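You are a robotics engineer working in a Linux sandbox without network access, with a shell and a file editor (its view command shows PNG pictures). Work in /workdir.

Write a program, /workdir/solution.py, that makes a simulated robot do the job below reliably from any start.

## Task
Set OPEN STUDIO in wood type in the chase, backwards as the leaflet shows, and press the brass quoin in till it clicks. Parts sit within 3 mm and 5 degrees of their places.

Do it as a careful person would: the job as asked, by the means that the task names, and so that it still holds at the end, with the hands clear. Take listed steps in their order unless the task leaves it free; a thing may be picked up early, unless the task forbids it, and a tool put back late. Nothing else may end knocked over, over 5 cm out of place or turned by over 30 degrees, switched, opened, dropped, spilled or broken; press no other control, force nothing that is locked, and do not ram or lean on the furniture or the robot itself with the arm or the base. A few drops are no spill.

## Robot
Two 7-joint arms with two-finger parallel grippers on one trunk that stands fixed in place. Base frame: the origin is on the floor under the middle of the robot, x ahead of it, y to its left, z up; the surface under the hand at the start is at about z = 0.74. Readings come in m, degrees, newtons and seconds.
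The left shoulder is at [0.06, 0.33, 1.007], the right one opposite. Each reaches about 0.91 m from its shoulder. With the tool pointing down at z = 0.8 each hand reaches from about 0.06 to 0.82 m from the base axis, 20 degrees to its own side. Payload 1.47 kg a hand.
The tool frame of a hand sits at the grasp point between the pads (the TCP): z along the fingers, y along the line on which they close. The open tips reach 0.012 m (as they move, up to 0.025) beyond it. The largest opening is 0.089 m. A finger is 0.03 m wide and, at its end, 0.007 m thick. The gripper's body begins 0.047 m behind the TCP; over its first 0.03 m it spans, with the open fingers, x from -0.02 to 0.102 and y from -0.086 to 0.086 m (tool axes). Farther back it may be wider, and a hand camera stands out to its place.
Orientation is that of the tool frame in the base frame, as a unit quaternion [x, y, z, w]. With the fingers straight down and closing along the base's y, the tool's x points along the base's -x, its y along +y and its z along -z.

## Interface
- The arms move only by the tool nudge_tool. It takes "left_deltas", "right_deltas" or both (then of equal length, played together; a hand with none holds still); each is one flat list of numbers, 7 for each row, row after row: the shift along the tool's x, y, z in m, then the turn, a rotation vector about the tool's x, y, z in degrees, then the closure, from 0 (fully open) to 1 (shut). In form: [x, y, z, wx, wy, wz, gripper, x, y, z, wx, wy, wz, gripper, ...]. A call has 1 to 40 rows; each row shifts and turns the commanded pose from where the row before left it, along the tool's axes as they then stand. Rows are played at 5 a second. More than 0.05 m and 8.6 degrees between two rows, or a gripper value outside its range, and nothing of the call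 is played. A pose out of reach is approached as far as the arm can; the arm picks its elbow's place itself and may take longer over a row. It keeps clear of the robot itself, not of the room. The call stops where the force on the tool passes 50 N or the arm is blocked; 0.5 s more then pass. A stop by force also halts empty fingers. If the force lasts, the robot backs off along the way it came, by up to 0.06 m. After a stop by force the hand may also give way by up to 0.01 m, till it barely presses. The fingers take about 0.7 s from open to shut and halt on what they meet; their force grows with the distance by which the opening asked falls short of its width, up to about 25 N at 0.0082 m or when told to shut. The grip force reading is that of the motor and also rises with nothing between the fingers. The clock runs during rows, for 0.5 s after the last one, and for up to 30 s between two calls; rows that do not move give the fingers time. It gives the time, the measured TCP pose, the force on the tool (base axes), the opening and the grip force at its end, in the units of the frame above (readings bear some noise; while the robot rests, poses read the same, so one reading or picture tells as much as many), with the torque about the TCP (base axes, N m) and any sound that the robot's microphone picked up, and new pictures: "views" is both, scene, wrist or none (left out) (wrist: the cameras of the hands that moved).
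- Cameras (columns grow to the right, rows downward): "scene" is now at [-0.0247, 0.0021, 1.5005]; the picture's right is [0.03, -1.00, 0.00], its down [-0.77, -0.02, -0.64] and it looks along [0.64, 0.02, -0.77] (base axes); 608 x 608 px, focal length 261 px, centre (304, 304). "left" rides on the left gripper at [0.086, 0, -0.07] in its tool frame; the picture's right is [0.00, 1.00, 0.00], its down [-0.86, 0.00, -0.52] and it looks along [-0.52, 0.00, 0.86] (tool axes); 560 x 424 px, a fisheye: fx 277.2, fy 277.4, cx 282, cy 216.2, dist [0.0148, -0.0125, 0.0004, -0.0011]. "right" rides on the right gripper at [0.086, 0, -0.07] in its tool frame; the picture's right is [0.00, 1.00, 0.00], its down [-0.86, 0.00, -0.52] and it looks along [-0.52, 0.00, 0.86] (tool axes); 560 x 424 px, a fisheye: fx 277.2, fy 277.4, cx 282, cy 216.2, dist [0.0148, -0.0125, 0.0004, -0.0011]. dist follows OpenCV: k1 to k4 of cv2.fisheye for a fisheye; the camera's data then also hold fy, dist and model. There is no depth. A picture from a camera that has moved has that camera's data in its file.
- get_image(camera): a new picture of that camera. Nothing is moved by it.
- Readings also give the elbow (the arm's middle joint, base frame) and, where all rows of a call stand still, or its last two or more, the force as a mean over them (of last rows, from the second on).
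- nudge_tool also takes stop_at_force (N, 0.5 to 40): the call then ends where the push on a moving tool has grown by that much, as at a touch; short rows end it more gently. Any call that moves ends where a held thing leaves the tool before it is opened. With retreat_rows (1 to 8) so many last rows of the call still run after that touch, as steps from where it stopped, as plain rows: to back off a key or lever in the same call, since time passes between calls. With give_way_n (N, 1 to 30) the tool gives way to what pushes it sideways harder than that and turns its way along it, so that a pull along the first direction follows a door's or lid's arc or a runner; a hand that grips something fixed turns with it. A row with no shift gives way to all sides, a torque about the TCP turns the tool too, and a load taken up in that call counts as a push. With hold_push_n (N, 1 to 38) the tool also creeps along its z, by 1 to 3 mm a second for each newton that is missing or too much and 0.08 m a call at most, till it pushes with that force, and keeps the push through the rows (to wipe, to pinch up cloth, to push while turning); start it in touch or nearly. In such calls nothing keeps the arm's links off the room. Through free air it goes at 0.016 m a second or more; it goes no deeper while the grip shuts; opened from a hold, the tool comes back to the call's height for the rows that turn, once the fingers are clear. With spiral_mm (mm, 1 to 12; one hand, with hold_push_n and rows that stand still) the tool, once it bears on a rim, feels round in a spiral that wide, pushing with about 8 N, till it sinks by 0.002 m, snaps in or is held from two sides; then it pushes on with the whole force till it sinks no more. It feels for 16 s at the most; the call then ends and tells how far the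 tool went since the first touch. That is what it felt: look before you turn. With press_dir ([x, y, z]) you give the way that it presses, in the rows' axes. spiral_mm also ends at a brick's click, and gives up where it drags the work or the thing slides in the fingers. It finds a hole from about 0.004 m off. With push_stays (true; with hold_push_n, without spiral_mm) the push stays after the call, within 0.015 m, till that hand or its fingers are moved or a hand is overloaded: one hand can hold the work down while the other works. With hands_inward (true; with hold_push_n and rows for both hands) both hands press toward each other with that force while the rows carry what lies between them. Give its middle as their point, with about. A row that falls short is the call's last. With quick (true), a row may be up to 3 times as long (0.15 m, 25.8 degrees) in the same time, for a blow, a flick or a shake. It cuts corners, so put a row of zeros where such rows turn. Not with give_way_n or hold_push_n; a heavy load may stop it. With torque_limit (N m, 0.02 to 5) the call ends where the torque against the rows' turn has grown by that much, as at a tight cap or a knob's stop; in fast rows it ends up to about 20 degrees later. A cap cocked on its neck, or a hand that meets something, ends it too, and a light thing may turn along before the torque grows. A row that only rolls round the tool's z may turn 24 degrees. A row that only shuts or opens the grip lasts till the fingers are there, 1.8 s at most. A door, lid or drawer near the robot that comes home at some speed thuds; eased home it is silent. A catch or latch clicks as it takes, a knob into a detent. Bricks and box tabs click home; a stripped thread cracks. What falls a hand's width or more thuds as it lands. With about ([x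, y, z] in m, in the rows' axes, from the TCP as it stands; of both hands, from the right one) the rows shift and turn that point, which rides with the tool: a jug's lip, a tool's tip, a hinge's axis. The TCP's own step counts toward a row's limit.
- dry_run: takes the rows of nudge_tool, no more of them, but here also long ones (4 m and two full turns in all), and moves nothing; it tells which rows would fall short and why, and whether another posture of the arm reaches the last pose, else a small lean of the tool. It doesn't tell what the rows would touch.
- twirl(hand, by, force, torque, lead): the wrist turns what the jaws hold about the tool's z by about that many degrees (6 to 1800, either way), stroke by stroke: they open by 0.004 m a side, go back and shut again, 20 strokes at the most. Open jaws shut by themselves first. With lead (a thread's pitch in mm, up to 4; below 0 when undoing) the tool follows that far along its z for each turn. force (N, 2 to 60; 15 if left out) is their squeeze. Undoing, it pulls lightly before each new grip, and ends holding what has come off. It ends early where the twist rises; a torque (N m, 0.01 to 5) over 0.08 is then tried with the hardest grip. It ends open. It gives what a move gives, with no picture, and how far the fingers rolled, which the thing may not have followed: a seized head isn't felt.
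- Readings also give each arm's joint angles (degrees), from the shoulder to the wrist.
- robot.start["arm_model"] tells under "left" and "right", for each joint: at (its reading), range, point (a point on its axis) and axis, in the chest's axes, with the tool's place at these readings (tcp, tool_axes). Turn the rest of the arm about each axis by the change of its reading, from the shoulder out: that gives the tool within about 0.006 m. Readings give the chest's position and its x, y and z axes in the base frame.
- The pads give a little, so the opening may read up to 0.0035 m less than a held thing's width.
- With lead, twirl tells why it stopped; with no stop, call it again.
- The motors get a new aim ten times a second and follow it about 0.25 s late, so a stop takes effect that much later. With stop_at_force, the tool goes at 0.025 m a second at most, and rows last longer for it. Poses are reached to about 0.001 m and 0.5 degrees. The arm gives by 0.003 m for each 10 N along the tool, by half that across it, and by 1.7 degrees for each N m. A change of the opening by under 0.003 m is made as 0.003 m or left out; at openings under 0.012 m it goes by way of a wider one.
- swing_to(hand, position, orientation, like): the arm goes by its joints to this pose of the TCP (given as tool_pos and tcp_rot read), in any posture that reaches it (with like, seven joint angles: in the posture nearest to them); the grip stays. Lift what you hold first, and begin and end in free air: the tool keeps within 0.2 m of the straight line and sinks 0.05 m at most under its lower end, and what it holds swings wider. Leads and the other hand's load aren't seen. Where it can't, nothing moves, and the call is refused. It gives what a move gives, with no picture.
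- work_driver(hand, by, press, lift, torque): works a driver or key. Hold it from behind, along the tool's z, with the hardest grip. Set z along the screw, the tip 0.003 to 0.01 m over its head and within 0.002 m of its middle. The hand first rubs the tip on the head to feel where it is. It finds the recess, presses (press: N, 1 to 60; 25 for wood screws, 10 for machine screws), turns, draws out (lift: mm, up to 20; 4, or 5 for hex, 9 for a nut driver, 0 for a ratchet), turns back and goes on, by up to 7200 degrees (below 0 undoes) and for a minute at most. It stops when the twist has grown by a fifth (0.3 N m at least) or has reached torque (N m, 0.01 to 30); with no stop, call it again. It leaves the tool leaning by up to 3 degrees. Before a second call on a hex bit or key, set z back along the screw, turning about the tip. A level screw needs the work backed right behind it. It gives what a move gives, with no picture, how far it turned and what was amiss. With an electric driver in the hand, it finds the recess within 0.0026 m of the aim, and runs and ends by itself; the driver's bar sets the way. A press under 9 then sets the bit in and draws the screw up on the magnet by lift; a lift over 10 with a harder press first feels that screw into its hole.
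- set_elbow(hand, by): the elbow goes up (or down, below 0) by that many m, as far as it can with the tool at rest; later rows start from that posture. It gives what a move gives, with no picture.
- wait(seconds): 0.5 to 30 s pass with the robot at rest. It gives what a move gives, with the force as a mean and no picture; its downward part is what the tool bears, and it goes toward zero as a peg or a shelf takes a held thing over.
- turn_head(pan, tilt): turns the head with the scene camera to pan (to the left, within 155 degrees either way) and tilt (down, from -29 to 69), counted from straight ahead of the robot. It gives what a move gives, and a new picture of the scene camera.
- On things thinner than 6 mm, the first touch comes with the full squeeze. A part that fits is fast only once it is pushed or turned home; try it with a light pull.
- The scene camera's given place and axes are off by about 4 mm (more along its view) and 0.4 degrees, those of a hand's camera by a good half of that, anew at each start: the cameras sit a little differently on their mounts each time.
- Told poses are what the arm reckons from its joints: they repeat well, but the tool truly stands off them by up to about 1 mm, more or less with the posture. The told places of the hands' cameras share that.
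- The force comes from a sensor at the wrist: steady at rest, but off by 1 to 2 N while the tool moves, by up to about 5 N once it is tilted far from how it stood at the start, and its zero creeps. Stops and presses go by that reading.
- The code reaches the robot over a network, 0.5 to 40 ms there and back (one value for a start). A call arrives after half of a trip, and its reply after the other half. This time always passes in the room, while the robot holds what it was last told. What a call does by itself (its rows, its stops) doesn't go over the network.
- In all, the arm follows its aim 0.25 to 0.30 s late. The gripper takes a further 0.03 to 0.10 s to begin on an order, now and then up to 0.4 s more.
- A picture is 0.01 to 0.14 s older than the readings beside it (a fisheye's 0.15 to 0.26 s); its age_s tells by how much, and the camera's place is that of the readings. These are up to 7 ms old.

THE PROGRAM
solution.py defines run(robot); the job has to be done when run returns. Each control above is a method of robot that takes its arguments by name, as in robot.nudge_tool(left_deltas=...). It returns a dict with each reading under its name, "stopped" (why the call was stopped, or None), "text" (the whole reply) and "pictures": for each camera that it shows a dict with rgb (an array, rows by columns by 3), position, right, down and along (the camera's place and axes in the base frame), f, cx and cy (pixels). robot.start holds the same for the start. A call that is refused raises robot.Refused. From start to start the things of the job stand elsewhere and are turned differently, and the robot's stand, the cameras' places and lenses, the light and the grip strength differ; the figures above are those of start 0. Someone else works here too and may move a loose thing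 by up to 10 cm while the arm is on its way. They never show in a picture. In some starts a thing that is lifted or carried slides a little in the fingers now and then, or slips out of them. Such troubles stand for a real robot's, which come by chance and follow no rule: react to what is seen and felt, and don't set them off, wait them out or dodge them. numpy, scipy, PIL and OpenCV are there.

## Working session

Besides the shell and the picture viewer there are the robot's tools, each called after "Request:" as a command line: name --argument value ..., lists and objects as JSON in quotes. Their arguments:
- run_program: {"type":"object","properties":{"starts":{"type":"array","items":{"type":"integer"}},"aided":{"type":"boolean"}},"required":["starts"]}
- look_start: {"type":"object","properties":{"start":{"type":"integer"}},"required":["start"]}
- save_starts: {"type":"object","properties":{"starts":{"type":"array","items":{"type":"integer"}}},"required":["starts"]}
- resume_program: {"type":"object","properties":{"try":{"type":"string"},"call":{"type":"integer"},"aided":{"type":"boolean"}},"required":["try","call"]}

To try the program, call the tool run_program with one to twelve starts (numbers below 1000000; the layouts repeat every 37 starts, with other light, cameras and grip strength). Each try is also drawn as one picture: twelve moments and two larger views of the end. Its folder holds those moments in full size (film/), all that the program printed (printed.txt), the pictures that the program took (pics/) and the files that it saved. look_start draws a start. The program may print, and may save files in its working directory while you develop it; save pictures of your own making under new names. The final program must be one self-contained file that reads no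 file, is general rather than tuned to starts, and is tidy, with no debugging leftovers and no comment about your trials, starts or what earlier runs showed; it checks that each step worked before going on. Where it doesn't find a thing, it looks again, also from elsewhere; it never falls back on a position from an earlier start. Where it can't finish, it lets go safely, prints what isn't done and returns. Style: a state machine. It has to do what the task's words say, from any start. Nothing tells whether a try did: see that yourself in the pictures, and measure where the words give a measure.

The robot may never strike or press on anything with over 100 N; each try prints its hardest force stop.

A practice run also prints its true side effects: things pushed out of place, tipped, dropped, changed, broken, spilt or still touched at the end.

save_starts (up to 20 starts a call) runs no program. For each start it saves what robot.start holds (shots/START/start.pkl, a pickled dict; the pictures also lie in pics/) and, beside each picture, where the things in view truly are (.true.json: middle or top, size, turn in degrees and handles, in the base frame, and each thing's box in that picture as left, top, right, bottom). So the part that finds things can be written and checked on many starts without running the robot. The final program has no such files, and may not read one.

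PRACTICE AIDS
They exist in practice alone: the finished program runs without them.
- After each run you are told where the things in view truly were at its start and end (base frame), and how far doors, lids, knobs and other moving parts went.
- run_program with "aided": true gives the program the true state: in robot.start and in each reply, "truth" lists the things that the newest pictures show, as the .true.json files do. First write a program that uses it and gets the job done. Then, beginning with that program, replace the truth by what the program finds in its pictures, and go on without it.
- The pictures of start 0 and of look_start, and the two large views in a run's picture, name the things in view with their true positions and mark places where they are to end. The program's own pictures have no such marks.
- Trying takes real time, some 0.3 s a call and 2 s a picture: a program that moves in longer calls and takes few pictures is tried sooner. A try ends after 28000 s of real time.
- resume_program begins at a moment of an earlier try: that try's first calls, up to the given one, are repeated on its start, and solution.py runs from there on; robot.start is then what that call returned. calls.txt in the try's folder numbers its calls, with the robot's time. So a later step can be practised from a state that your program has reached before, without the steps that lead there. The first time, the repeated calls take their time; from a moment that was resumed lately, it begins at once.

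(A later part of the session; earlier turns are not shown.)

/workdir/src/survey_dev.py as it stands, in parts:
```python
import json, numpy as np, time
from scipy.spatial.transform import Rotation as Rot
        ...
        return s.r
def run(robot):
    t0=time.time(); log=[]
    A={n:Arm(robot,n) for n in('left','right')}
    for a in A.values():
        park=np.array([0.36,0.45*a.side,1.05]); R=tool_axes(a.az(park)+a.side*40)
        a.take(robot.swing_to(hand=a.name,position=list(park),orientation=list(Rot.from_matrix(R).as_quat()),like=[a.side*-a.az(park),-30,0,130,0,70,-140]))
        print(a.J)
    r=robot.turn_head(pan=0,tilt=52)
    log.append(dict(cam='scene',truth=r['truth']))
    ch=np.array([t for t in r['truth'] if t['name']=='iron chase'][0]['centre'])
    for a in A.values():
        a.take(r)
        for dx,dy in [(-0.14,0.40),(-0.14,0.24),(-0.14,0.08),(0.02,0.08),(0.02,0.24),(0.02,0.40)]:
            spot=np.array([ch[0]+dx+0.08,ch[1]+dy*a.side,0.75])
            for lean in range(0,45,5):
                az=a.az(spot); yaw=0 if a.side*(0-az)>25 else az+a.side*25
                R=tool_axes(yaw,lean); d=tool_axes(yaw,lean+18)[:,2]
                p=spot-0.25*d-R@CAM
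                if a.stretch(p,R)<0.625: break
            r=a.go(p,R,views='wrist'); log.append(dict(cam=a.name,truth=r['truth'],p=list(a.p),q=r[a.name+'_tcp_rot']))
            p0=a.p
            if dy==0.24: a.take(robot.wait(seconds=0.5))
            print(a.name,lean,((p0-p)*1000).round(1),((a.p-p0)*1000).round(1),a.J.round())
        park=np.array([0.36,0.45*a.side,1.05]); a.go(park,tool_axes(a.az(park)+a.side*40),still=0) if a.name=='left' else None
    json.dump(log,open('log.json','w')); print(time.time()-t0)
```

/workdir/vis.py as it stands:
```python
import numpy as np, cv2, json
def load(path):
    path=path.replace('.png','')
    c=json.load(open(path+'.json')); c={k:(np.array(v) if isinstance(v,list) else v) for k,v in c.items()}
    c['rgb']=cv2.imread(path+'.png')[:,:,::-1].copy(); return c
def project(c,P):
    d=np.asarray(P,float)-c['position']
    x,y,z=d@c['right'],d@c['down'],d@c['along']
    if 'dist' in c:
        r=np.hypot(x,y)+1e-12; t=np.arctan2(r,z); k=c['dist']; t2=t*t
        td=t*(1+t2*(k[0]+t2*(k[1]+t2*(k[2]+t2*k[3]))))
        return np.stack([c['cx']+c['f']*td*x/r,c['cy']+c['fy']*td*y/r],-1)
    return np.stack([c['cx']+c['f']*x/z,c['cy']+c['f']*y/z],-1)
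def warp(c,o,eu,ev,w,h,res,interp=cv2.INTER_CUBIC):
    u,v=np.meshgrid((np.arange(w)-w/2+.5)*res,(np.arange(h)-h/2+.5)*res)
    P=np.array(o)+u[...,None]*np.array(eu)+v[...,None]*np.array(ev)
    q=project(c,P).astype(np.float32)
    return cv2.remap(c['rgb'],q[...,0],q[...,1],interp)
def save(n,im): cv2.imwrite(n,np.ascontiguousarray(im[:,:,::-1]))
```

Request:
run_program --starts '[1,5,14]' --aided true

```text
start 1: the program crashed; ended at 6 s after 3 calls; force stops 0; side effects: none; picture: runs/006_start1/film.png
truly, at the start (base frame, m): wooden spacer middle [0.657, 0.075, 0.761], turned 95.0 degrees; letter o type middle [0.412, 0.026, 0.752], turned -60.0 degrees; letter p type middle [0.427, 0.335, 0.752], turned -168.0 degrees; letter e type middle [0.411, -0.129, 0.752], turned 72.0 degrees; letter n type middle [0.556, 0.479, 0.764], turned 130.0 degrees; wooden spacer middle [0.429, -0.301, 0.75], turned 164.0 degrees; furniture stick middle [0.672, 0.223, 0.761], turned -77.0 degrees; letter s type middle [0.477, 0.451, 0.764], turned -157.0 degrees; letter t type middle [0.586, -0.097, 0.764], turned -125.0 degrees; letter u type middle [0.457, -0.21, 0.764], turned 107.0 degrees; letter d type middle [0.704, 0.352, 0.764], turned -35.0 degrees; letter i type middle [0.397, -0.051, 0.752], turned -163.0 degrees; letter o type middle [0.494, 0.234, 0.764], turned -166.0 degrees; furniture stick middle [0.634, -0.279, 0.761], turned 111.0 degrees; spring quoin middle [0.704, -0.121, 0.763], turned -139.0 degrees; iron chase middle [0.54, 0.08, 0.759], turned -90.0 degrees
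truly, at the end (base frame, m): wooden spacer middle [0.657, 0.075, 0.761], turned 95.0 degrees; letter o type middle [0.412, 0.026, 0.752], turned -60.0 degrees; letter p type middle [0.427, 0.335, 0.752], turned -168.0 degrees; letter e type middle [0.411, -0.129, 0.752], turned 72.0 degrees; letter n type middle [0.556, 0.479, 0.764], turned 130.0 degrees; wooden spacer middle [0.429, -0.301, 0.75], turned 164.0 degrees; furniture stick middle [0.672, 0.223, 0.761], turned -77.0 degrees; letter s type middle [0.477, 0.451, 0.764], turned -157.0 degrees; letter t type middle [0.586, -0.097, 0.764], turned -125.0 degrees; letter u type middle [0.457, -0.21, 0.764], turned 107.0 degrees; letter d type middle [0.704, 0.352, 0.764], turned -35.0 degrees; letter i type middle [0.397, -0.051, 0.752], turned -163.0 degrees; letter o type middle [0.494, 0.234, 0.764], turned -166.0 degrees; furniture stick middle [0.634, -0.279, 0.761], turned 111.0 degrees; spring quoin middle [0.704, -0.121, 0.763], turned -139.0 degrees; watercolour block middle [0.48, -0.45, 0.748], turned -105.0 degrees
[ -16.1  -30.7   -4.6  131.6   -2.2   79.  -138. ]
[ -16.1  -30.7   -4.6  131.6   -2.1   79.  -137.6]
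Traceback (most recent call last):
  File "solution.py", line 38, in run
    ch=np.array([t for t in r['truth'] if t['name']=='iron chase'][0]['centre'])
                ~~~~~~~~~~~~~~~~~~~~~~~~~~~~~~~~~~~~~~~~~~~~~~~~~~^^^
IndexError: list index out of range

start 5: the program crashed; ended at 5 s after 3 calls; force stops 0; side effects: none; picture: runs/006_start5/film.png
truly, at the start (base frame, m): wooden spacer middle [0.682, 0.267, 0.761], turned -2.0 degrees; letter o type middle [0.636, -0.33, 0.764], turned 176.0 degrees; letter p type middle [0.854, 0.116, 0.764], turned 134.0 degrees; letter e type middle [0.71, 0.089, 0.764], turned -152.0 degrees; letter n type middle [0.575, 0.215, 0.752], turned -141.0 degrees; wooden spacer middle [0.745, -0.214, 0.761], turned -101.0 degrees; furniture stick middle [0.776, 0.262, 0.761], turned 116.0 degrees; letter s type middle [0.577, 0.105, 0.752], turned -13.0 degrees; letter t type middle [0.829, -0.304, 0.764], turned 169.0 degrees; letter u type middle [0.544, -0.166, 0.752], turned 12.0 degrees; letter d type middle [0.575, 0.276, 0.752], turned -173.0 degrees; letter i type middle [0.555, -0.414, 0.752], turned -27.0 degrees; letter o type middle [0.548, -0.046, 0.752], turned -6.0 degrees; furniture stick middle [0.717, -0.403, 0.761], turned 73.0 degrees; spring quoin middle [0.852, -0.025, 0.763], turned 98.0 degrees; iron chase middle [0.69, -0.07, 0.759], turned -90.0 degrees
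truly, at the end (base frame, m): wooden spacer middle [0.682, 0.267, 0.761], turned -2.0 degrees; letter o type middle [0.636, -0.33, 0.764], turned 176.0 degrees; letter p type middle [0.854, 0.116, 0.764], turned 134.0 degrees; letter e type middle [0.71, 0.089, 0.764], turned -152.0 degrees; letter n type middle [0.575, 0.215, 0.752], turned -141.0 degrees; wooden spacer middle [0.745, -0.214, 0.761], turned -101.0 degrees; furniture stick middle [0.776, 0.262, 0.761], turned 116.0 degrees; letter s type middle [0.577, 0.105, 0.752], turned -13.0 degrees; letter t type middle [0.829, -0.304, 0.764], turned 169.0 degrees; letter u type middle [0.544, -0.166, 0.752], turned 12.0 degrees; letter d type middle [0.575, 0.276, 0.752], turned -173.0 degrees; letter i type middle [0.555, -0.414, 0.752], turned -27.0 degrees; letter o type middle [0.548, -0.046, 0.752], turned -6.0 degrees; furniture stick middle [0.717, -0.403, 0.761], turned 73.0 degrees; spring quoin middle [0.852, -0.025, 0.763], turned 98.0 degrees; watercolour block middle [0.63, -0.6, 0.748], turned -105.0 degrees
[ -15.8  -30.7   -4.7  131.5   -2.4   79.2 -137.7]
[ -16.   -30.9   -4.5  131.7   -2.4   78.9 -137.7]
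Traceback (most recent call last):
  File "solution.py", line 38, in run
    ch=np.array([t for t in r['truth'] if t['name']=='iron chase'][0]['centre'])
                ~~~~~~~~~~~~~~~~~~~~~~~~~~~~~~~~~~~~~~~~~~~~~~~~~~^^^
IndexError: list index out of range

start 14: the program crashed; ended at 6 s after 3 calls; force stops 0; side effects: none; picture: runs/006_start14/film.png
truly, at the start (base frame, m): wooden spacer middle [0.655, 0.121, 0.761], turned 29.0 degrees; letter o type middle [0.442, -0.366, 0.76], turned -122.0 degrees; letter p type middle [0.555, 0.134, 0.764], turned 154.0 degrees; letter e type middle [0.675, -0.329, 0.764], turned -10.0 degrees; letter n type middle [0.544, 0.277, 0.764], turned 131.0 degrees; wooden spacer middle [0.622, -0.471, 0.761], turned -178.0 degrees; furniture stick middle [0.643, 0.235, 0.761], turned 112.0 degrees; letter s type middle [0.432, 0.256, 0.753], turned -16.0 degrees; letter t type middle [0.534, -0.325, 0.764], turned 1.0 degrees; letter u type middle [0.679, -0.04, 0.764], turned 20.0 degrees; letter d type middle [0.731, 0.044, 0.764], turned 70.0 degrees; letter i type middle [0.458, -0.293, 0.764], turned -6.0 degrees; letter o type middle [0.397, -0.067, 0.752], turned 177.0 degrees; furniture stick middle [0.449, -0.459, 0.76], turned -177.0 degrees; spring quoin middle [0.734, -0.225, 0.763], turned -113.0 degrees; iron chase middle [0.54, -0.12, 0.759], turned -90.0 degrees
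truly, at the end (base frame, m): wooden spacer middle [0.655, 0.121, 0.761], turned 29.0 degrees; letter o type middle [0.442, -0.366, 0.76], turned -122.0 degrees; letter p type middle [0.555, 0.134, 0.764], turned 154.0 degrees; letter e type middle [0.675, -0.329, 0.764], turned -10.0 degrees; letter n type middle [0.544, 0.277, 0.764], turned 131.0 degrees; wooden spacer middle [0.622, -0.471, 0.761], turned -178.0 degrees; furniture stick middle [0.643, 0.235, 0.761], turned 112.0 degrees; letter s type middle [0.432, 0.256, 0.753], turned -16.0 degrees; letter t type middle [0.534, -0.325, 0.764], turned 1.0 degrees; letter u type middle [0.679, -0.04, 0.764], turned 20.0 degrees; letter d type middle [0.731, 0.044, 0.764], turned 70.0 degrees; letter i type middle [0.458, -0.293, 0.764], turned -6.0 degrees; letter o type middle [0.397, -0.067, 0.752], turned 177.0 degrees; furniture stick middle [0.449, -0.459, 0.76], turned -177.0 degrees; spring quoin middle [0.734, -0.225, 0.763], turned -113.0 degrees; watercolour block middle [0.48, -0.65, 0.748], turned -105.0 degrees
[ -15.9  -30.5   -4.7  131.3   -2.3   79.3 -137.6]
[ -16.3  -30.9   -4.3  131.7   -2.2   78.9 -138. ]
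Traceback (most recent call last):
  File "solution.py", line 38, in run
    ch=np.array([t for t in r['truth'] if t['name']=='iron chase'][0]['centre'])
                ~~~~~~~~~~~~~~~~~~~~~~~~~~~~~~~~~~~~~~~~~~~~~~~~~~^^^
IndexError: list index out of range
```

```bash
cd /workdir; ls runs; d=$(ls -d runs/* | tail -1); ls $d $d/pics | tr '\n' ' '
```

```text
002_start1
003_start0
004_start0
005_start0
006_start1
006_start14
006_start5
runs/006_start5: calls.txt film film.png pics printed.txt solution.py  runs/006_start5/pics: 000_left.json 000_left.png 000_right.json 000_right.png 000_scene.json 000_scene.png 003_scene.json 003_scene.png 
```

```bash
cd /workdir; cat > /tmp/t.py <<'E'
import sys; sys.path.insert(0,'/workdir')
from vis import *
def find(c):
    res=0.004; o=np.array([0.62,0,0.762])
    im=warp(c,o,[0,-1,0],[-1,0,0],300,220,res,cv2.INTER_LINEAR).astype(np.float32)
    f=np.log(im+8); warm=f[...,0]-f[...,2]; light=f.mean(2)
    g=warm+0.5*light
    best=(-9,)
    for yaw in range(-30,31,3):
        u,v=np.meshgrid(np.arange(-40,41)*res,np.arange(-40,41)*res); a=np.radians(yaw)
        x=-v*np.cos(a)-u*np.sin(a); y=v*np.sin(a)-u*np.cos(a)
        d=np.maximum(abs(x)-0.083,abs(y)-0.0955)
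        t=((d>0)&(d<0.03)).astype(np.float32); m=(d<0.03).astype(np.float32)
        s=cv2.matchTemplate(g,t,cv2.TM_CCOEFF_NORMED,mask=m); s[~np.isfinite(s)]=0
        i,j=np.unravel_index(s.argmax(),s.shape)
        best=max(best,(s[i,j],o[0]-(i+40-109.5)*res,o[1]-(j+40-149.5)*res,yaw))
    return best,im
L=[]
for n in ['runs/006_start1/pics/003_scene','runs/006_start5/pics/003_scene','runs/006_start14/pics/003_scene']+[f'shots/{s}/pics/000_scene' for s in range(20)]:
    b,im=find(load(n)); print(n,np.round(b,3)); L.append(im)
save('/tmp/a.png',cv2.resize(np.vstack([np.hstack(L[:3]),np.hstack(L[3:6])]).astype(np.uint8),None,fx=1.5,fy=1.5))
E
python3 /tmp/t.py
```

```text
runs/006_start1/pics/003_scene [0.949 0.538 0.082 0.   ]
runs/006_start5/pics/003_scene [ 0.928  0.698 -0.07   0.   ]
runs/006_start14/pics/003_scene [ 0.924  0.546 -0.122  0.   ]
shots/0/pics/000_scene [0.929 0.602 0.034 0.   ]
shots/1/pics/000_scene [0.94  0.538 0.086 0.   ]
shots/2/pics/000_scene [ 0.951  0.542 -0.17   0.   ]
shots/3/pics/000_scene [ 0.946  0.542 -0.078  0.   ]
shots/4/pics/000_scene [ 0.944  0.586 -0.162  0.   ]
shots/5/pics/000_scene [ 0.799  0.698 -0.07   0.   ]
shots/6/pics/000_scene [ 0.939  0.534 -0.07   0.   ]
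shots/7/pics/000_scene [ 0.945  0.546 -0.114  0.   ]
shots/8/pics/000_scene [ 0.951  0.534 -0.026  0.   ]
shots/9/pics/000_scene [ 0.954  0.538 -0.126  0.   ]
shots/10/pics/000_scene [ 0.928  0.542 -0.01   0.   ]
shots/11/pics/000_scene [ 0.918  0.594 -0.174  0.   ]
shots/12/pics/000_scene [ 0.924  0.538 -0.174  0.   ]
shots/13/pics/000_scene [ 0.954  0.534 -0.018  0.   ]
shots/14/pics/000_scene [ 0.9    0.546 -0.122  0.   ]
shots/15/pics/000_scene [ 0.95   0.546 -0.122  0.   ]
shots/16/pics/000_scene [ 0.946  0.598 -0.014  0.   ]
shots/17/pics/000_scene [ 0.882  0.598 -0.074 -3.   ]
shots/18/pics/000_scene [ 0.927  0.586 -0.07   0.   ]
shots/19/pics/000_scene [ 0.921  0.546 -0.07   0.   ]
```

View /tmp/a.png

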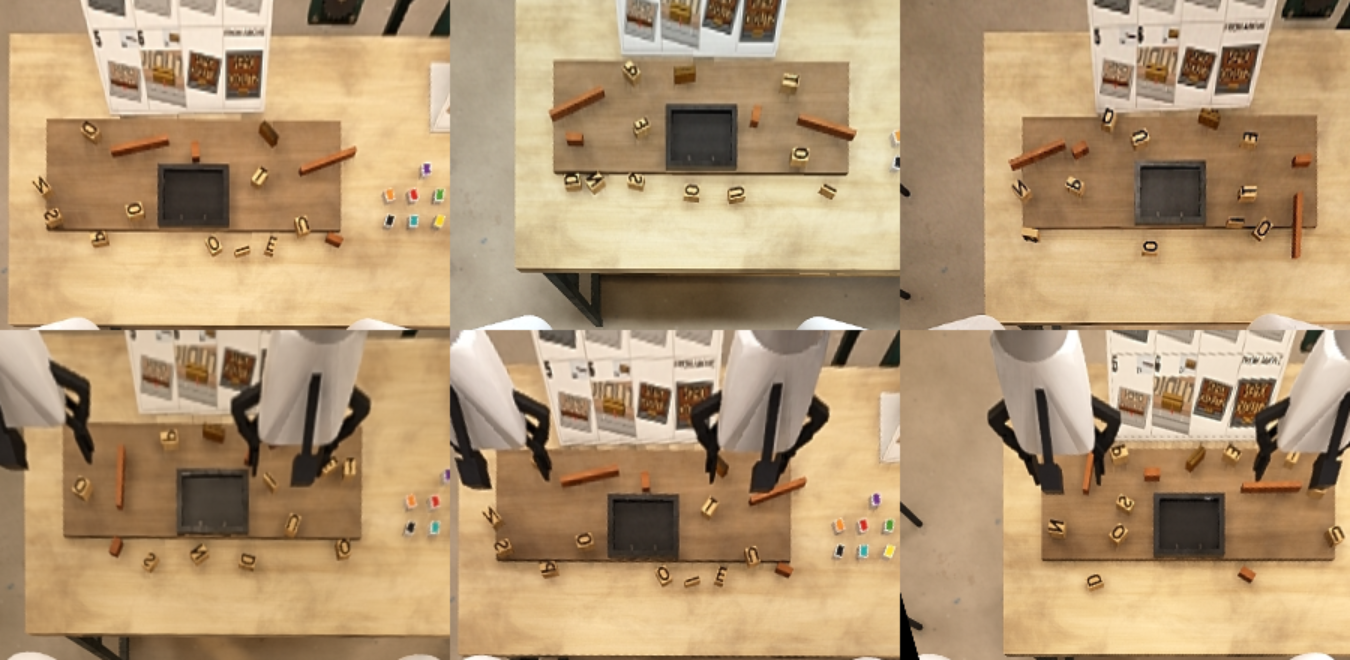

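```bash
cd /workdir; python3 - <<'E'
s=open('src/survey_dev.py').read()
v=open('vis.py').read(); t=open('/tmp/t.py').read()
v=v[v.index('def project'):v.index('def save')]; t=t[t.index('def find'):t.index('L=[]')]
s=s.replace("import json,","import cv2, json,").replace("def run(robot):",v+t+"def run(robot):")
s=s.replace("ch=np.array([t for t in r['truth'] if t['name']=='iron chase'][0]['centre'])","ch=find(r['pictures']['scene'])[0][1:3]")
s=s.replace("            print(a.name,lean,((p0-p)*1000).round(1),((a.p-p0)*1000).round(1),a.J.round())\n","            log[-1]['info']=f'{a.name} {lean} {((p0-p)*1000).round(1)} {((a.p-p0)*1000).round(1)} {a.J.round()}'\n").replace("        print(a.J)\n","")
open('solution.py','w').write(s)
E
```

```text
(no output)
```

Request:
run_program --starts '[1,5,14,8,9,11,12,15,17,3]' --aided true

```text
start 1: the program ran to its end; ended at 38 s after 20 calls; force stops 0; side effects: none; picture: runs/007_start1/film.png
truly, at the start (base frame, m): wooden spacer middle [0.657, 0.075, 0.761], turned 95.0 degrees; letter o type middle [0.412, 0.026, 0.752], turned -60.0 degrees; letter p type middle [0.427, 0.335, 0.752], turned -168.0 degrees; letter e type middle [0.411, -0.129, 0.752], turned 72.0 degrees; letter n type middle [0.556, 0.479, 0.764], turned 130.0 degrees; wooden spacer middle [0.429, -0.301, 0.75], turned 164.0 degrees; furniture stick middle [0.672, 0.223, 0.761], turned -77.0 degrees; letter s type middle [0.477, 0.451, 0.764], turned -157.0 degrees; letter t type middle [0.586, -0.097, 0.764], turned -125.0 degrees; letter u type middle [0.457, -0.21, 0.764], turned 107.0 degrees; letter d type middle [0.704, 0.352, 0.764], turned -35.0 degrees; letter i type middle [0.397, -0.051, 0.752], turned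 -163.0 degrees; letter o type middle [0.494, 0.234, 0.764], turned -166.0 degrees; furniture stick middle [0.634, -0.279, 0.761], turned 111.0 degrees; spring quoin middle [0.704, -0.121, 0.763], turned -139.0 degrees; iron chase middle [0.54, 0.08, 0.759], turned -90.0 degrees
truly, at the end (base frame, m): wooden spacer middle [0.657, 0.075, 0.761], turned 95.0 degrees; letter o type middle [0.412, 0.026, 0.752], turned -60.0 degrees; letter p type middle [0.427, 0.335, 0.752], turned -168.0 degrees; letter e type middle [0.411, -0.129, 0.752], turned 72.0 degrees; letter n type middle [0.556, 0.479, 0.764], turned 130.0 degrees; wooden spacer middle [0.429, -0.301, 0.75], turned 164.0 degrees; furniture stick middle [0.672, 0.223, 0.761], turned -77.0 degrees; letter s type middle [0.477, 0.451, 0.764], turned -157.0 degrees; letter t type middle [0.586, -0.097, 0.764], turned -125.0 degrees; letter u type middle [0.457, -0.21, 0.764], turned 107.0 degrees; letter d type middle [0.704, 0.352, 0.764], turned -35.0 degrees; letter i type middle [0.397, -0.051, 0.752], turned -163.0 degrees; letter o type middle [0.494, 0.234, 0.764], turned -166.0 degrees; furniture stick middle [0.634, -0.279, 0.761], turned 111.0 degrees; spring quoin middle [0.704, -0.121, 0.763], turned -139.0 degrees; watercolour block middle [0.55, -0.45, 0.748], turned -73.0 degrees
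52.06160497665405

start 5: the program ran to its end; ended at 37 s after 20 calls; force stops 0; side effects: none; picture: runs/007_start5/film.png
truly, at the start (base frame, m): wooden spacer middle [0.682, 0.267, 0.761], turned -2.0 degrees; letter o type middle [0.636, -0.33, 0.764], turned 176.0 degrees; letter p type middle [0.854, 0.116, 0.764], turned 134.0 degrees; letter e type middle [0.71, 0.089, 0.764], turned -152.0 degrees; letter n type middle [0.575, 0.215, 0.752], turned -141.0 degrees; wooden spacer middle [0.745, -0.214, 0.761], turned -101.0 degrees; furniture stick middle [0.776, 0.262, 0.761], turned 116.0 degrees; letter s type middle [0.577, 0.105, 0.752], turned -13.0 degrees; letter t type middle [0.829, -0.304, 0.764], turned 169.0 degrees; letter u type middle [0.544, -0.166, 0.752], turned 12.0 degrees; letter d type middle [0.575, 0.276, 0.752], turned -173.0 degrees; letter i type middle [0.555, -0.414, 0.752], turned -27.0 degrees; letter o type middle [0.548, -0.046, 0.752], turned -6.0 degrees; furniture stick middle [0.717, -0.403, 0.761], turned 73.0 degrees; spring quoin middle [0.852, -0.025, 0.763], turned 98.0 degrees; iron chase middle [0.69, -0.07, 0.759], turned -90.0 degrees
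truly, at the end (base frame, m): wooden spacer middle [0.682, 0.267, 0.761], turned -2.0 degrees; letter o type middle [0.636, -0.33, 0.764], turned 176.0 degrees; letter p type middle [0.854, 0.116, 0.764], turned 134.0 degrees; letter e type middle [0.71, 0.089, 0.764], turned -152.0 degrees; letter n type middle [0.575, 0.215, 0.752], turned -141.0 degrees; wooden spacer middle [0.745, -0.214, 0.761], turned -101.0 degrees; furniture stick middle [0.776, 0.262, 0.761], turned 116.0 degrees; letter s type middle [0.577, 0.105, 0.752], turned -13.0 degrees; letter t type middle [0.829, -0.304, 0.764], turned 169.0 degrees; letter u type middle [0.544, -0.166, 0.752], turned 12.0 degrees; letter d type middle [0.575, 0.276, 0.752], turned -173.0 degrees; letter i type middle [0.555, -0.414, 0.752], turned -27.0 degrees; letter o type middle [0.548, -0.046, 0.752], turned -6.0 degrees; furniture stick middle [0.717, -0.403, 0.761], turned 73.0 degrees; spring quoin middle [0.852, -0.025, 0.763], turned 98.0 degrees; watercolour block middle [0.7, -0.6, 0.748], turned -73.0 degrees
55.622767210006714

start 14: the program ran to its end; ended at 38 s after 20 calls; force stops 0; side effects: none; picture: runs/007_start14/film.png
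truly, at the start (base frame, m): wooden spacer middle [0.655, 0.121, 0.761], turned 29.0 degrees; letter o type middle [0.442, -0.366, 0.76], turned -122.0 degrees; letter p type middle [0.555, 0.134, 0.764], turned 154.0 degrees; letter e type middle [0.675, -0.329, 0.764], turned -10.0 degrees; letter n type middle [0.544, 0.277, 0.764], turned 131.0 degrees; wooden spacer middle [0.622, -0.471, 0.761], turned -178.0 degrees; furniture stick middle [0.643, 0.235, 0.761], turned 112.0 degrees; letter s type middle [0.432, 0.256, 0.753], turned -16.0 degrees; letter t type middle [0.534, -0.325, 0.764], turned 1.0 degrees; letter u type middle [0.679, -0.04, 0.764], turned 20.0 degrees; letter d type middle [0.731, 0.044, 0.764], turned 70.0 degrees; letter i type middle [0.458, -0.293, 0.764], turned -6.0 degrees; letter o type middle [0.397, -0.067, 0.752], turned 177.0 degrees; furniture stick middle [0.449, -0.459, 0.76], turned -177.0 degrees; spring quoin middle [0.734, -0.225, 0.763], turned -113.0 degrees; iron chase middle [0.54, -0.12, 0.759], turned -90.0 degrees
truly, at the end (base frame, m): wooden spacer middle [0.655, 0.121, 0.761], turned 29.0 degrees; letter o type middle [0.442, -0.366, 0.76], turned -122.0 degrees; letter p type middle [0.555, 0.134, 0.764], turned 154.0 degrees; letter e type middle [0.675, -0.329, 0.764], turned -10.0 degrees; letter n type middle [0.544, 0.277, 0.764], turned 131.0 degrees; wooden spacer middle [0.622, -0.471, 0.761], turned -178.0 degrees; furniture stick middle [0.643, 0.235, 0.761], turned 112.0 degrees; letter s type middle [0.432, 0.256, 0.753], turned -16.0 degrees; letter t type middle [0.534, -0.325, 0.764], turned 1.0 degrees; letter u type middle [0.679, -0.04, 0.764], turned 20.0 degrees; letter d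 type middle [0.731, 0.044, 0.764], turned 70.0 degrees; letter i type middle [0.458, -0.293, 0.764], turned -6.0 degrees; letter o type middle [0.397, -0.067, 0.752], turned 177.0 degrees; furniture stick middle [0.449, -0.459, 0.76], turned -177.0 degrees; spring quoin middle [0.734, -0.225, 0.763], turned -113.0 degrees; watercolour block middle [0.55, -0.65, 0.748], turned -73.0 degrees
57.22399353981018

start 8: the program ran to its end; ended at 37 s after 20 calls; force stops 0; side effects: none; picture: runs/007_start8/film.png
truly, at the start (base frame, m): wooden spacer middle [0.557, 0.149, 0.761], turned 69.0 degrees; letter o type middle [0.401, -0.258, 0.752], turned -51.0 degrees; letter p type middle [0.426, 0.334, 0.752], turned -175.0 degrees; letter e type middle [0.606, -0.157, 0.764], turned 112.0 degrees; letter n type middle [0.435, 0.248, 0.758], turned -142.0 degrees; wooden spacer middle [0.461, -0.359, 0.761], turned 177.0 degrees; furniture stick middle [0.721, 0.248, 0.761], turned -70.0 degrees; letter s type middle [0.546, 0.364, 0.764], turned -82.0 degrees; letter t type middle [0.694, 0.015, 0.764], turned -97.0 degrees; letter u type middle [0.593, -0.285, 0.764], turned -15.0 degrees; letter d type middle [0.407, 0.101, 0.752], turned -75.0 degrees; letter i type middle [0.415, -0.177, 0.752], turned -116.0 degrees; letter o type middle [0.534, 0.204, 0.764], turned -25.0 degrees; furniture stick middle [0.547, -0.317, 0.761], turned 95.0 degrees; spring quoin middle [0.704, -0.217, 0.763], turned 46.0 degrees; iron chase middle [0.54, -0.02, 0.759], turned -90.0 degrees
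truly, at the end (base frame, m): wooden spacer middle [0.557, 0.149, 0.761], turned 69.0 degrees; letter o type middle [0.401, -0.258, 0.752], turned -51.0 degrees; letter p type middle [0.426, 0.334, 0.752], turned -175.0 degrees; letter e type middle [0.606, -0.157, 0.764], turned 112.0 degrees; letter n type middle [0.435, 0.248, 0.758], turned -142.0 degrees; wooden spacer middle [0.461, -0.359, 0.761], turned 177.0 degrees; furniture stick middle [0.721, 0.248, 0.761], turned -70.0 degrees; letter s type middle [0.546, 0.364, 0.764], turned -82.0 degrees; letter t type middle [0.694, 0.015, 0.764], turned -97.0 degrees; letter u type middle [0.593, -0.285, 0.764], turned -15.0 degrees; letter d type middle [0.407, 0.101, 0.752], turned -75.0 degrees; letter i type middle [0.415, -0.177, 0.752], turned -116.0 degrees; letter o type middle [0.534, 0.204, 0.764], turned -25.0 degrees; furniture stick middle [0.547, -0.317, 0.761], turned 95.0 degrees; spring quoin middle [0.704, -0.217, 0.763], turned 46.0 degrees; watercolour block middle [0.55, -0.55, 0.748], turned -73.0 degrees
61.12982535362244

start 9: the program ran to its end; ended at 38 s after 20 calls; force stops 0; side effects: none; picture: runs/007_start9/film.png
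truly, at the start (base frame, m): wooden spacer middle [0.633, 0.253, 0.761], turned 63.0 degrees; letter o type middle [0.558, -0.518, 0.764], turned 14.0 degrees; letter p type middle [0.697, -0.086, 0.764], turned -48.0 degrees; letter e type middle [0.47, -0.319, 0.764], turned -98.0 degrees; letter n type middle [0.424, -0.022, 0.752], turned 89.0 degrees; wooden spacer middle [0.724, -0.153, 0.761], turned 16.0 degrees; furniture stick middle [0.473, 0.262, 0.761], turned -155.0 degrees; letter s type middle [0.445, 0.067, 0.76], turned -85.0 degrees; letter t type middle [0.391, -0.352, 0.752], turned 26.0 degrees; letter u type middle [0.7, -0.376, 0.764], turned -19.0 degrees; letter d type middle [0.687, 0.15, 0.764], turned -36.0 degrees; letter i type middle [0.504, -0.505, 0.764], turned 97.0 degrees; letter o type middle [0.39, 0.134, 0.752], turned -49.0 degrees; furniture stick middle [0.643, -0.278, 0.761], turned 28.0 degrees; spring quoin middle [0.48, -0.377, 0.763], turned -97.0 degrees; iron chase middle [0.54, -0.12, 0.759], turned -90.0 degrees
truly, at the end (base frame, m): wooden spacer middle [0.633, 0.253, 0.761], turned 63.0 degrees; letter o type middle [0.558, -0.518, 0.764], turned 14.0 degrees; letter p type middle [0.697, -0.086, 0.764], turned -48.0 degrees; letter e type middle [0.47, -0.319, 0.764], turned -98.0 degrees; letter n type middle [0.424, -0.022, 0.752], turned 89.0 degrees; wooden spacer middle [0.724, -0.153, 0.761], turned 16.0 degrees; furniture stick middle [0.473, 0.262, 0.761], turned -155.0 degrees; letter s type middle [0.445, 0.067, 0.76], turned -85.0 degrees; letter t type middle [0.391, -0.352, 0.752], turned 26.0 degrees; letter u type middle [0.7, -0.376, 0.764], turned -19.0 degrees; letter d type middle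 [0.687, 0.15, 0.764], turned -36.0 degrees; letter i type middle [0.504, -0.505, 0.764], turned 97.0 degrees; letter o type middle [0.39, 0.134, 0.752], turned -49.0 degrees; furniture stick middle [0.643, -0.278, 0.761], turned 28.0 degrees; spring quoin middle [0.48, -0.377, 0.763], turned -97.0 degrees; watercolour block middle [0.55, -0.65, 0.748], turned -73.0 degrees
57.08761215209961

start 11: the program ran to its end; ended at 42 s after 20 calls; force stops 0; side effects: none; picture: runs/007_start11/film.png
truly, at the start (base frame, m): wooden spacer middle [0.625, 0.208, 0.761], turned -108.0 degrees; letter o type middle [0.787, -0.402, 0.764], turned -106.0 degrees; letter p type middle [0.765, 0.037, 0.764], turned -80.0 degrees; letter e type middle [0.542, -0.534, 0.764], turned 46.0 degrees; letter n type middle [0.452, -0.072, 0.752], turned -171.0 degrees; wooden spacer middle [0.475, -0.336, 0.749], turned 97.0 degrees; furniture stick middle [0.707, 0.158, 0.761], turned 83.0 degrees; letter s type middle [0.538, 0.178, 0.764], turned -133.0 degrees; letter t type middle [0.477, -0.388, 0.752], turned 104.0 degrees; letter u type middle [0.472, -0.545, 0.752], turned -55.0 degrees; letter d type middle [0.487, 0.015, 0.758], turned -17.0 degrees; letter i type middle [0.668, -0.519, 0.764], turned 166.0 degrees; letter o type middle [0.727, -0.045, 0.764], turned -176.0 degrees; furniture stick middle [0.597, -0.42, 0.761], turned -11.0 degrees; spring quoin middle [0.706, -0.32, 0.763], turned -37.0 degrees; iron chase middle [0.59, -0.17, 0.759], turned -90.0 degrees
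truly, at the end (base frame, m): wooden spacer middle [0.625, 0.208, 0.761], turned -108.0 degrees; letter o type middle [0.787, -0.402, 0.764], turned -106.0 degrees; letter p type middle [0.765, 0.037, 0.764], turned -80.0 degrees; letter e type middle [0.542, -0.534, 0.764], turned 46.0 degrees; letter n type middle [0.452, -0.072, 0.752], turned -171.0 degrees; wooden spacer middle [0.475, -0.336, 0.749], turned 97.0 degrees; furniture stick middle [0.707, 0.158, 0.761], turned 83.0 degrees; letter s type middle [0.538, 0.178, 0.764], turned -133.0 degrees; letter t type middle [0.477, -0.388, 0.752], turned 104.0 degrees; letter u type middle [0.472, -0.545, 0.752], turned -55.0 degrees; letter d type middle [0.487, 0.015, 0.758], turned -17.0 degrees; letter i type middle [0.668, -0.519, 0.764], turned 166.0 degrees; letter o type middle [0.727, -0.045, 0.764], turned -176.0 degrees; furniture stick middle [0.597, -0.42, 0.761], turned -11.0 degrees; spring quoin middle [0.706, -0.32, 0.763], turned -37.0 degrees; watercolour block middle [0.6, -0.7, 0.748], turned -73.0 degrees
59.286744594573975

start 12: the program ran to its end; ended at 40 s after 20 calls; force stops 0; side effects: none; picture: runs/007_start12/film.png
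truly, at the start (base frame, m): wooden spacer middle [0.554, 0.086, 0.761], turned 73.0 degrees; letter o type middle [0.428, -0.286, 0.752], turned -178.0 degrees; letter p type middle [0.585, 0.222, 0.764], turned 92.0 degrees; letter e type middle [0.601, -0.529, 0.764], turned -49.0 degrees; letter n type middle [0.386, 0.02, 0.752], turned -12.0 degrees; wooden spacer middle [0.642, -0.403, 0.761], turned -117.0 degrees; furniture stick middle [0.408, 0.108, 0.756], turned -28.0 degrees; letter s type middle [0.478, 0.225, 0.764], turned 11.0 degrees; letter t type middle [0.41, -0.087, 0.752], turned 118.0 degrees; letter u type middle [0.732, -0.324, 0.764], turned -41.0 degrees; letter d type middle [0.713, 0.118, 0.764], turned 162.0 degrees; letter i type middle [0.58, -0.317, 0.764], turned -3.0 degrees; letter o type middle [0.434, 0.03, 0.757], turned -11.0 degrees; furniture stick middle [0.724, -0.196, 0.761], turned 77.0 degrees; spring quoin middle [0.415, -0.369, 0.751], turned -3.0 degrees; iron chase middle [0.54, -0.17, 0.759], turned -90.0 degrees
truly, at the end (base frame, m): wooden spacer middle [0.554, 0.086, 0.761], turned 73.0 degrees; letter o type middle [0.428, -0.286, 0.752], turned -178.0 degrees; letter p type middle [0.585, 0.222, 0.764], turned 92.0 degrees; letter e type middle [0.601, -0.529, 0.764], turned -49.0 degrees; letter n type middle [0.386, 0.02, 0.752], turned -12.0 degrees; wooden spacer middle [0.642, -0.403, 0.761], turned -117.0 degrees; furniture stick middle [0.408, 0.108, 0.756], turned -28.0 degrees; letter s type middle [0.478, 0.225, 0.764], turned 11.0 degrees; letter t type middle [0.41, -0.087, 0.752], turned 118.0 degrees; letter u type middle [0.732, -0.324, 0.764], turned -41.0 degrees; letter d type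 middle [0.713, 0.118, 0.764], turned 162.0 degrees; letter i type middle [0.58, -0.317, 0.764], turned -3.0 degrees; letter o type middle [0.434, 0.03, 0.757], turned -11.0 degrees; furniture stick middle [0.724, -0.196, 0.761], turned 77.0 degrees; spring quoin middle [0.415, -0.369, 0.751], turned -3.0 degrees; watercolour block middle [0.55, -0.7, 0.748], turned -73.0 degrees
65.91763114929199

start 15: the program ran to its end; ended at 42 s after 20 calls; force stops 0; side effects: none; picture: runs/007_start15/film.png
truly, at the start (base frame, m): wooden spacer middle [0.563, 0.277, 0.761], turned 17.0 degrees; letter o type middle [0.7, -0.268, 0.764], turned -4.0 degrees; letter p type middle [0.405, -0.009, 0.752], turned 15.0 degrees; letter e type middle [0.549, -0.37, 0.764], turned 153.0 degrees; letter n type middle [0.412, 0.095, 0.752], turned -178.0 degrees; wooden spacer middle [0.674, -0.19, 0.761], turned -145.0 degrees; furniture stick middle [0.689, 0.117, 0.761], turned -168.0 degrees; letter s type middle [0.711, 0.048, 0.764], turned -2.0 degrees; letter t type middle [0.727, -0.347, 0.764], turned -167.0 degrees; letter u type middle [0.443, -0.331, 0.76], turned -68.0 degrees; letter d type middle [0.621, 0.048, 0.764], turned -38.0 degrees; letter i type middle [0.443, -0.506, 0.759], turned -121.0 degrees; letter o type middle [0.408, 0.196, 0.752], turned 170.0 degrees; furniture stick middle [0.573, -0.493, 0.761], turned 27.0 degrees; spring quoin middle [0.418, -0.174, 0.751], turned -132.0 degrees; watercolour block middle [0.48, -0.65, 0.748], turned -105.0 degrees
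truly, at the end (base frame, m): wooden spacer middle [0.563, 0.277, 0.761], turned 17.0 degrees; letter o type middle [0.7, -0.268, 0.764], turned -4.0 degrees; letter p type middle [0.405, -0.009, 0.752], turned 15.0 degrees; letter e type middle [0.549, -0.37, 0.764], turned 153.0 degrees; letter n type middle [0.412, 0.095, 0.752], turned -178.0 degrees; wooden spacer middle [0.674, -0.19, 0.761], turned -145.0 degrees; furniture stick middle [0.689, 0.117, 0.761], turned -168.0 degrees; letter s type middle [0.711, 0.048, 0.764], turned -2.0 degrees; letter t type middle [0.727, -0.347, 0.764], turned -167.0 degrees; letter u type middle [0.443, -0.331, 0.76], turned -68.0 degrees; letter d type middle [0.621, 0.048, 0.764], turned -38.0 degrees; letter i type middle [0.443, -0.506, 0.759], turned -121.0 degrees; letter o type middle [0.408, 0.196, 0.752], turned 170.0 degrees; furniture stick middle [0.573, -0.493, 0.761], turned 27.0 degrees; spring quoin middle [0.418, -0.174, 0.751], turned -132.0 degrees; watercolour block middle [0.55, -0.65, 0.748], turned -73.0 degrees
55.861223459243774

start 17: the program ran to its end; ended at 38 s after 20 calls; force stops 0; side effects: none; picture: runs/007_start17/film.png
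truly, at the start (base frame, m): wooden spacer middle [0.527, 0.099, 0.761], turned 136.0 degrees; letter o type middle [0.62, -0.459, 0.764], turned 12.0 degrees; letter p type middle [0.659, 0.314, 0.764], turned 11.0 degrees; letter e type middle [0.71, 0.004, 0.764], turned -88.0 degrees; letter n type middle [0.483, 0.301, 0.757], turned 154.0 degrees; wooden spacer middle [0.463, -0.229, 0.749], turned 53.0 degrees; furniture stick middle [0.69, 0.114, 0.761], turned -14.0 degrees; letter s type middle [0.791, 0.043, 0.764], turned 51.0 degrees; letter t type middle [0.548, -0.361, 0.764], turned -162.0 degrees; letter u type middle [0.713, -0.077, 0.764], turned -76.0 degrees; letter d type middle [0.557, 0.248, 0.764], turned -5.0 degrees; letter i type middle [0.478, -0.313, 0.752], turned -33.0 degrees; letter o type middle [0.628, 0.205, 0.764], turned 42.0 degrees; furniture stick middle [0.683, -0.349, 0.761], turned 76.0 degrees; spring quoin middle [0.763, 0.199, 0.763], turned -73.0 degrees; iron chase middle [0.59, -0.07, 0.759], turned -90.0 degrees
truly, at the end (base frame, m): wooden spacer middle [0.527, 0.099, 0.761], turned 136.0 degrees; letter o type middle [0.62, -0.459, 0.764], turned 12.0 degrees; letter p type middle [0.659, 0.314, 0.764], turned 11.0 degrees; letter e type middle [0.71, 0.004, 0.764], turned -88.0 degrees; letter n type middle [0.483, 0.301, 0.757], turned 154.0 degrees; wooden spacer middle [0.463, -0.229, 0.749], turned 53.0 degrees; furniture stick middle [0.69, 0.114, 0.761], turned -14.0 degrees; letter s type middle [0.791, 0.043, 0.764], turned 51.0 degrees; letter t type middle [0.548, -0.361, 0.764], turned -162.0 degrees; letter u type middle [0.713, -0.077, 0.764], turned -76.0 degrees; letter d type middle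 [0.557, 0.248, 0.764], turned -5.0 degrees; letter i type middle [0.478, -0.313, 0.752], turned -33.0 degrees; letter o type middle [0.628, 0.205, 0.764], turned 42.0 degrees; furniture stick middle [0.683, -0.349, 0.761], turned 76.0 degrees; spring quoin middle [0.763, 0.199, 0.763], turned -73.0 degrees; watercolour block middle [0.6, -0.6, 0.748], turned -73.0 degrees
62.99543833732605

start 3: the program ran to its end; ended at 38 s after 20 calls; force stops 0; side effects: none; picture: runs/007_start3/film.png
truly, at the start (base frame, m): wooden spacer middle [0.517, 0.178, 0.761], turned -130.0 degrees; letter o type middle [0.716, -0.261, 0.764], turned 73.0 degrees; letter p type middle [0.55, 0.326, 0.764], turned 157.0 degrees; letter e type middle [0.73, -0.176, 0.764], turned -7.0 degrees; letter n type middle [0.413, 0.094, 0.752], turned -90.0 degrees; wooden spacer middle [0.526, -0.38, 0.761], turned 32.0 degrees; furniture stick middle [0.694, 0.195, 0.761], turned 94.0 degrees; letter s type middle [0.64, 0.165, 0.764], turned -100.0 degrees; letter t type middle [0.689, -0.111, 0.764], turned -91.0 degrees; letter u type middle [0.523, -0.459, 0.764], turned 35.0 degrees; letter d type middle [0.421, 0.181, 0.752], turned 125.0 degrees; letter i type middle [0.418, -0.227, 0.752], turned 112.0 degrees; letter o type middle [0.726, -0.025, 0.764], turned 151.0 degrees; furniture stick middle [0.406, -0.364, 0.756], turned 154.0 degrees; spring quoin middle [0.641, 0.099, 0.763], turned 55.0 degrees; iron chase middle [0.54, -0.07, 0.759], turned -90.0 degrees
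truly, at the end (base frame, m): wooden spacer middle [0.517, 0.178, 0.761], turned -130.0 degrees; letter o type middle [0.716, -0.261, 0.764], turned 73.0 degrees; letter p type middle [0.55, 0.326, 0.764], turned 157.0 degrees; letter e type middle [0.73, -0.176, 0.764], turned -7.0 degrees; letter n type middle [0.413, 0.094, 0.752], turned -90.0 degrees; wooden spacer middle [0.526, -0.38, 0.761], turned 32.0 degrees; furniture stick middle [0.694, 0.195, 0.761], turned 94.0 degrees; letter s type middle [0.64, 0.165, 0.764], turned -100.0 degrees; letter t type middle [0.689, -0.111, 0.764], turned -91.0 degrees; letter u type middle [0.523, -0.459, 0.764], turned 35.0 degrees; letter d type middle [0.421, 0.181, 0.752], turned 125.0 degrees; letter i type middle [0.418, -0.227, 0.752], turned 112.0 degrees; letter o type middle [0.726, -0.025, 0.764], turned 151.0 degrees; furniture stick middle [0.406, -0.364, 0.756], turned 154.0 degrees; spring quoin middle [0.641, 0.099, 0.763], turned 55.0 degrees; watercolour block middle [0.55, -0.6, 0.748], turned -73.0 degrees
64.18633913993835
```

```bash
cd /workdir; for s in 1 5; do python3 -c "
import json
for l in json.load(open('runs/007_start$s/log.json'))[1:]: print(l['info'])"; done; ls runs/007_start1/pics | grep png | tr '\n' ' '
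```

```text
left 0 [-0.1 -0.  -0.7] [0. 0. 0.] [ -12.    1.   -9.  125.    0.   55. -156.]
left 0 [-1.3 -0.7 -0.3] [0.  0.1 0.1] [  -2.   -5.    2.  131.    0.   54. -156.]
left 0 [ 0.7  0.6 -0.3] [0. 0. 0.] [   9.    1.   12.  124.    0.   55. -156.]
left 0 [-0.1 -0.5  0. ] [0. 0. 0.] [   8.   30.    9.   85.   -5.   66. -152.]
left 0 [-0.7  0.5 -0.2] [ 0.1 -0.1  0. ] [  -4.   24.    4.   93.   -2.   63. -154.]
left 0 [ 0.4 -0.3  1. ] [0. 0. 0.] [ -14.   29.   -1.   86.    1.   66. -156.]
right 0 [ 0.  -0.1 -0.7] [0. 0. 0.] [  -1.   -5.    3.  131.    0.   54. -156.]
right 0 [-0.4  0.4  1.1] [ 0.  -0.1  0.1] [  10.    2.   13.  124.   -0.   55. -155.]
right 0 [-0.4 -0.3 -0.7] [0. 0. 0.] [  20.   17.   20.  104.   -7.   59. -137.]
right 0 [ 0.6  0.7 -0.9] [0. 0. 0.] [  22.   48.   16.   55.  -12.   78. -145.]
right 0 [-0.3  0.3 -0.2] [ 0.   0.  -0.1] [   5.   30.   15.   85.   -8.   66. -150.]
right 0 [-0.5 -0.2 -0.2] [0. 0. 0.] [  -7.   25.   10.   93.   -5.   63. -153.]
left 0 [-0.3  0.6 -1.5] [0. 0. 0.] [  -4.   24.    4.   94.   -2.   62. -154.]
left 0 [-0.9  0.4  1. ] [-0.1  0.1  0. ] [   6.   28.   11.   87.   -5.   65. -152.]
left 0 [-0.4  0.4 -1.5] [0. 0. 0.] [  20.   44.   15.   63.  -11.   74. -146.]
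left 20 [ 0.3 -1.1  0.5] [0. 0. 0.] [  22.   51.   10.   57.  -20.   56. -142.]
left 15 [-0.3  0.1  0.6] [ 0.  -0.1 -0.2] [  10.   44.    9.   67.  -16.   57. -145.]
left 10 [0.1 0.5 0.3] [0. 0. 0.] [  -1.   47.    5.   59.   -9.   65. -149.]
right 0 [0.2 0.4 0. ] [0. 0. 0.] [ -12.   27.   -3.   89.    2.   64. -157.]
right 0 [-0.3  0.5 -0.6] [ 0.  -0.2  0. ] [  -2.   24.    4.   94.   -2.   62. -154.]
right 0 [ 0.2  0.1 -0.2] [0. 0. 0.] [   8.   30.   11.   85.   -6.   66. -151.]
right 15 [ 0.3  0.3 -0.2] [0. 0. 0.] [  13.   46.    7.   64.  -14.   58. -146.]
right 10 [ 0.  -0.7  0.5] [0.  0.1 0. ] [   0.   47.    6.   59.  -10.   65. -149.]
right 15 [-0.9 -0.1 -0. ] [0. 0. 0.] [  -7.   43.   -1.   68.   -8.   56. -148.]
000_left.png 000_right.png 000_scene.png 003_scene.png 004_left.png 005_left.png 008_left.png 009_left.png 010_left.png 013_left.png 016_right.png 017_right.png 020_right.png 021_right.png 022_right.png 025_right.png 
```

```bash
cd /workdir; python3 - <<'E'
from vis import *
import glob
def f(s,n): return load(sorted(glob.glob(f'runs/007_start{s}/pics/0*_[lr]*.png'))[2+n])['rgb'][::-1,::-1]
ims=[f(14,0),f(14,7),f(14,4),f(12,1),f(1,6),f(11,11)]
save('/tmp/a.png',np.vstack([np.hstack(ims[:2]),np.hstack(ims[2:4]),np.hstack(ims[4:])]))
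E
```

```text
(no output)
```

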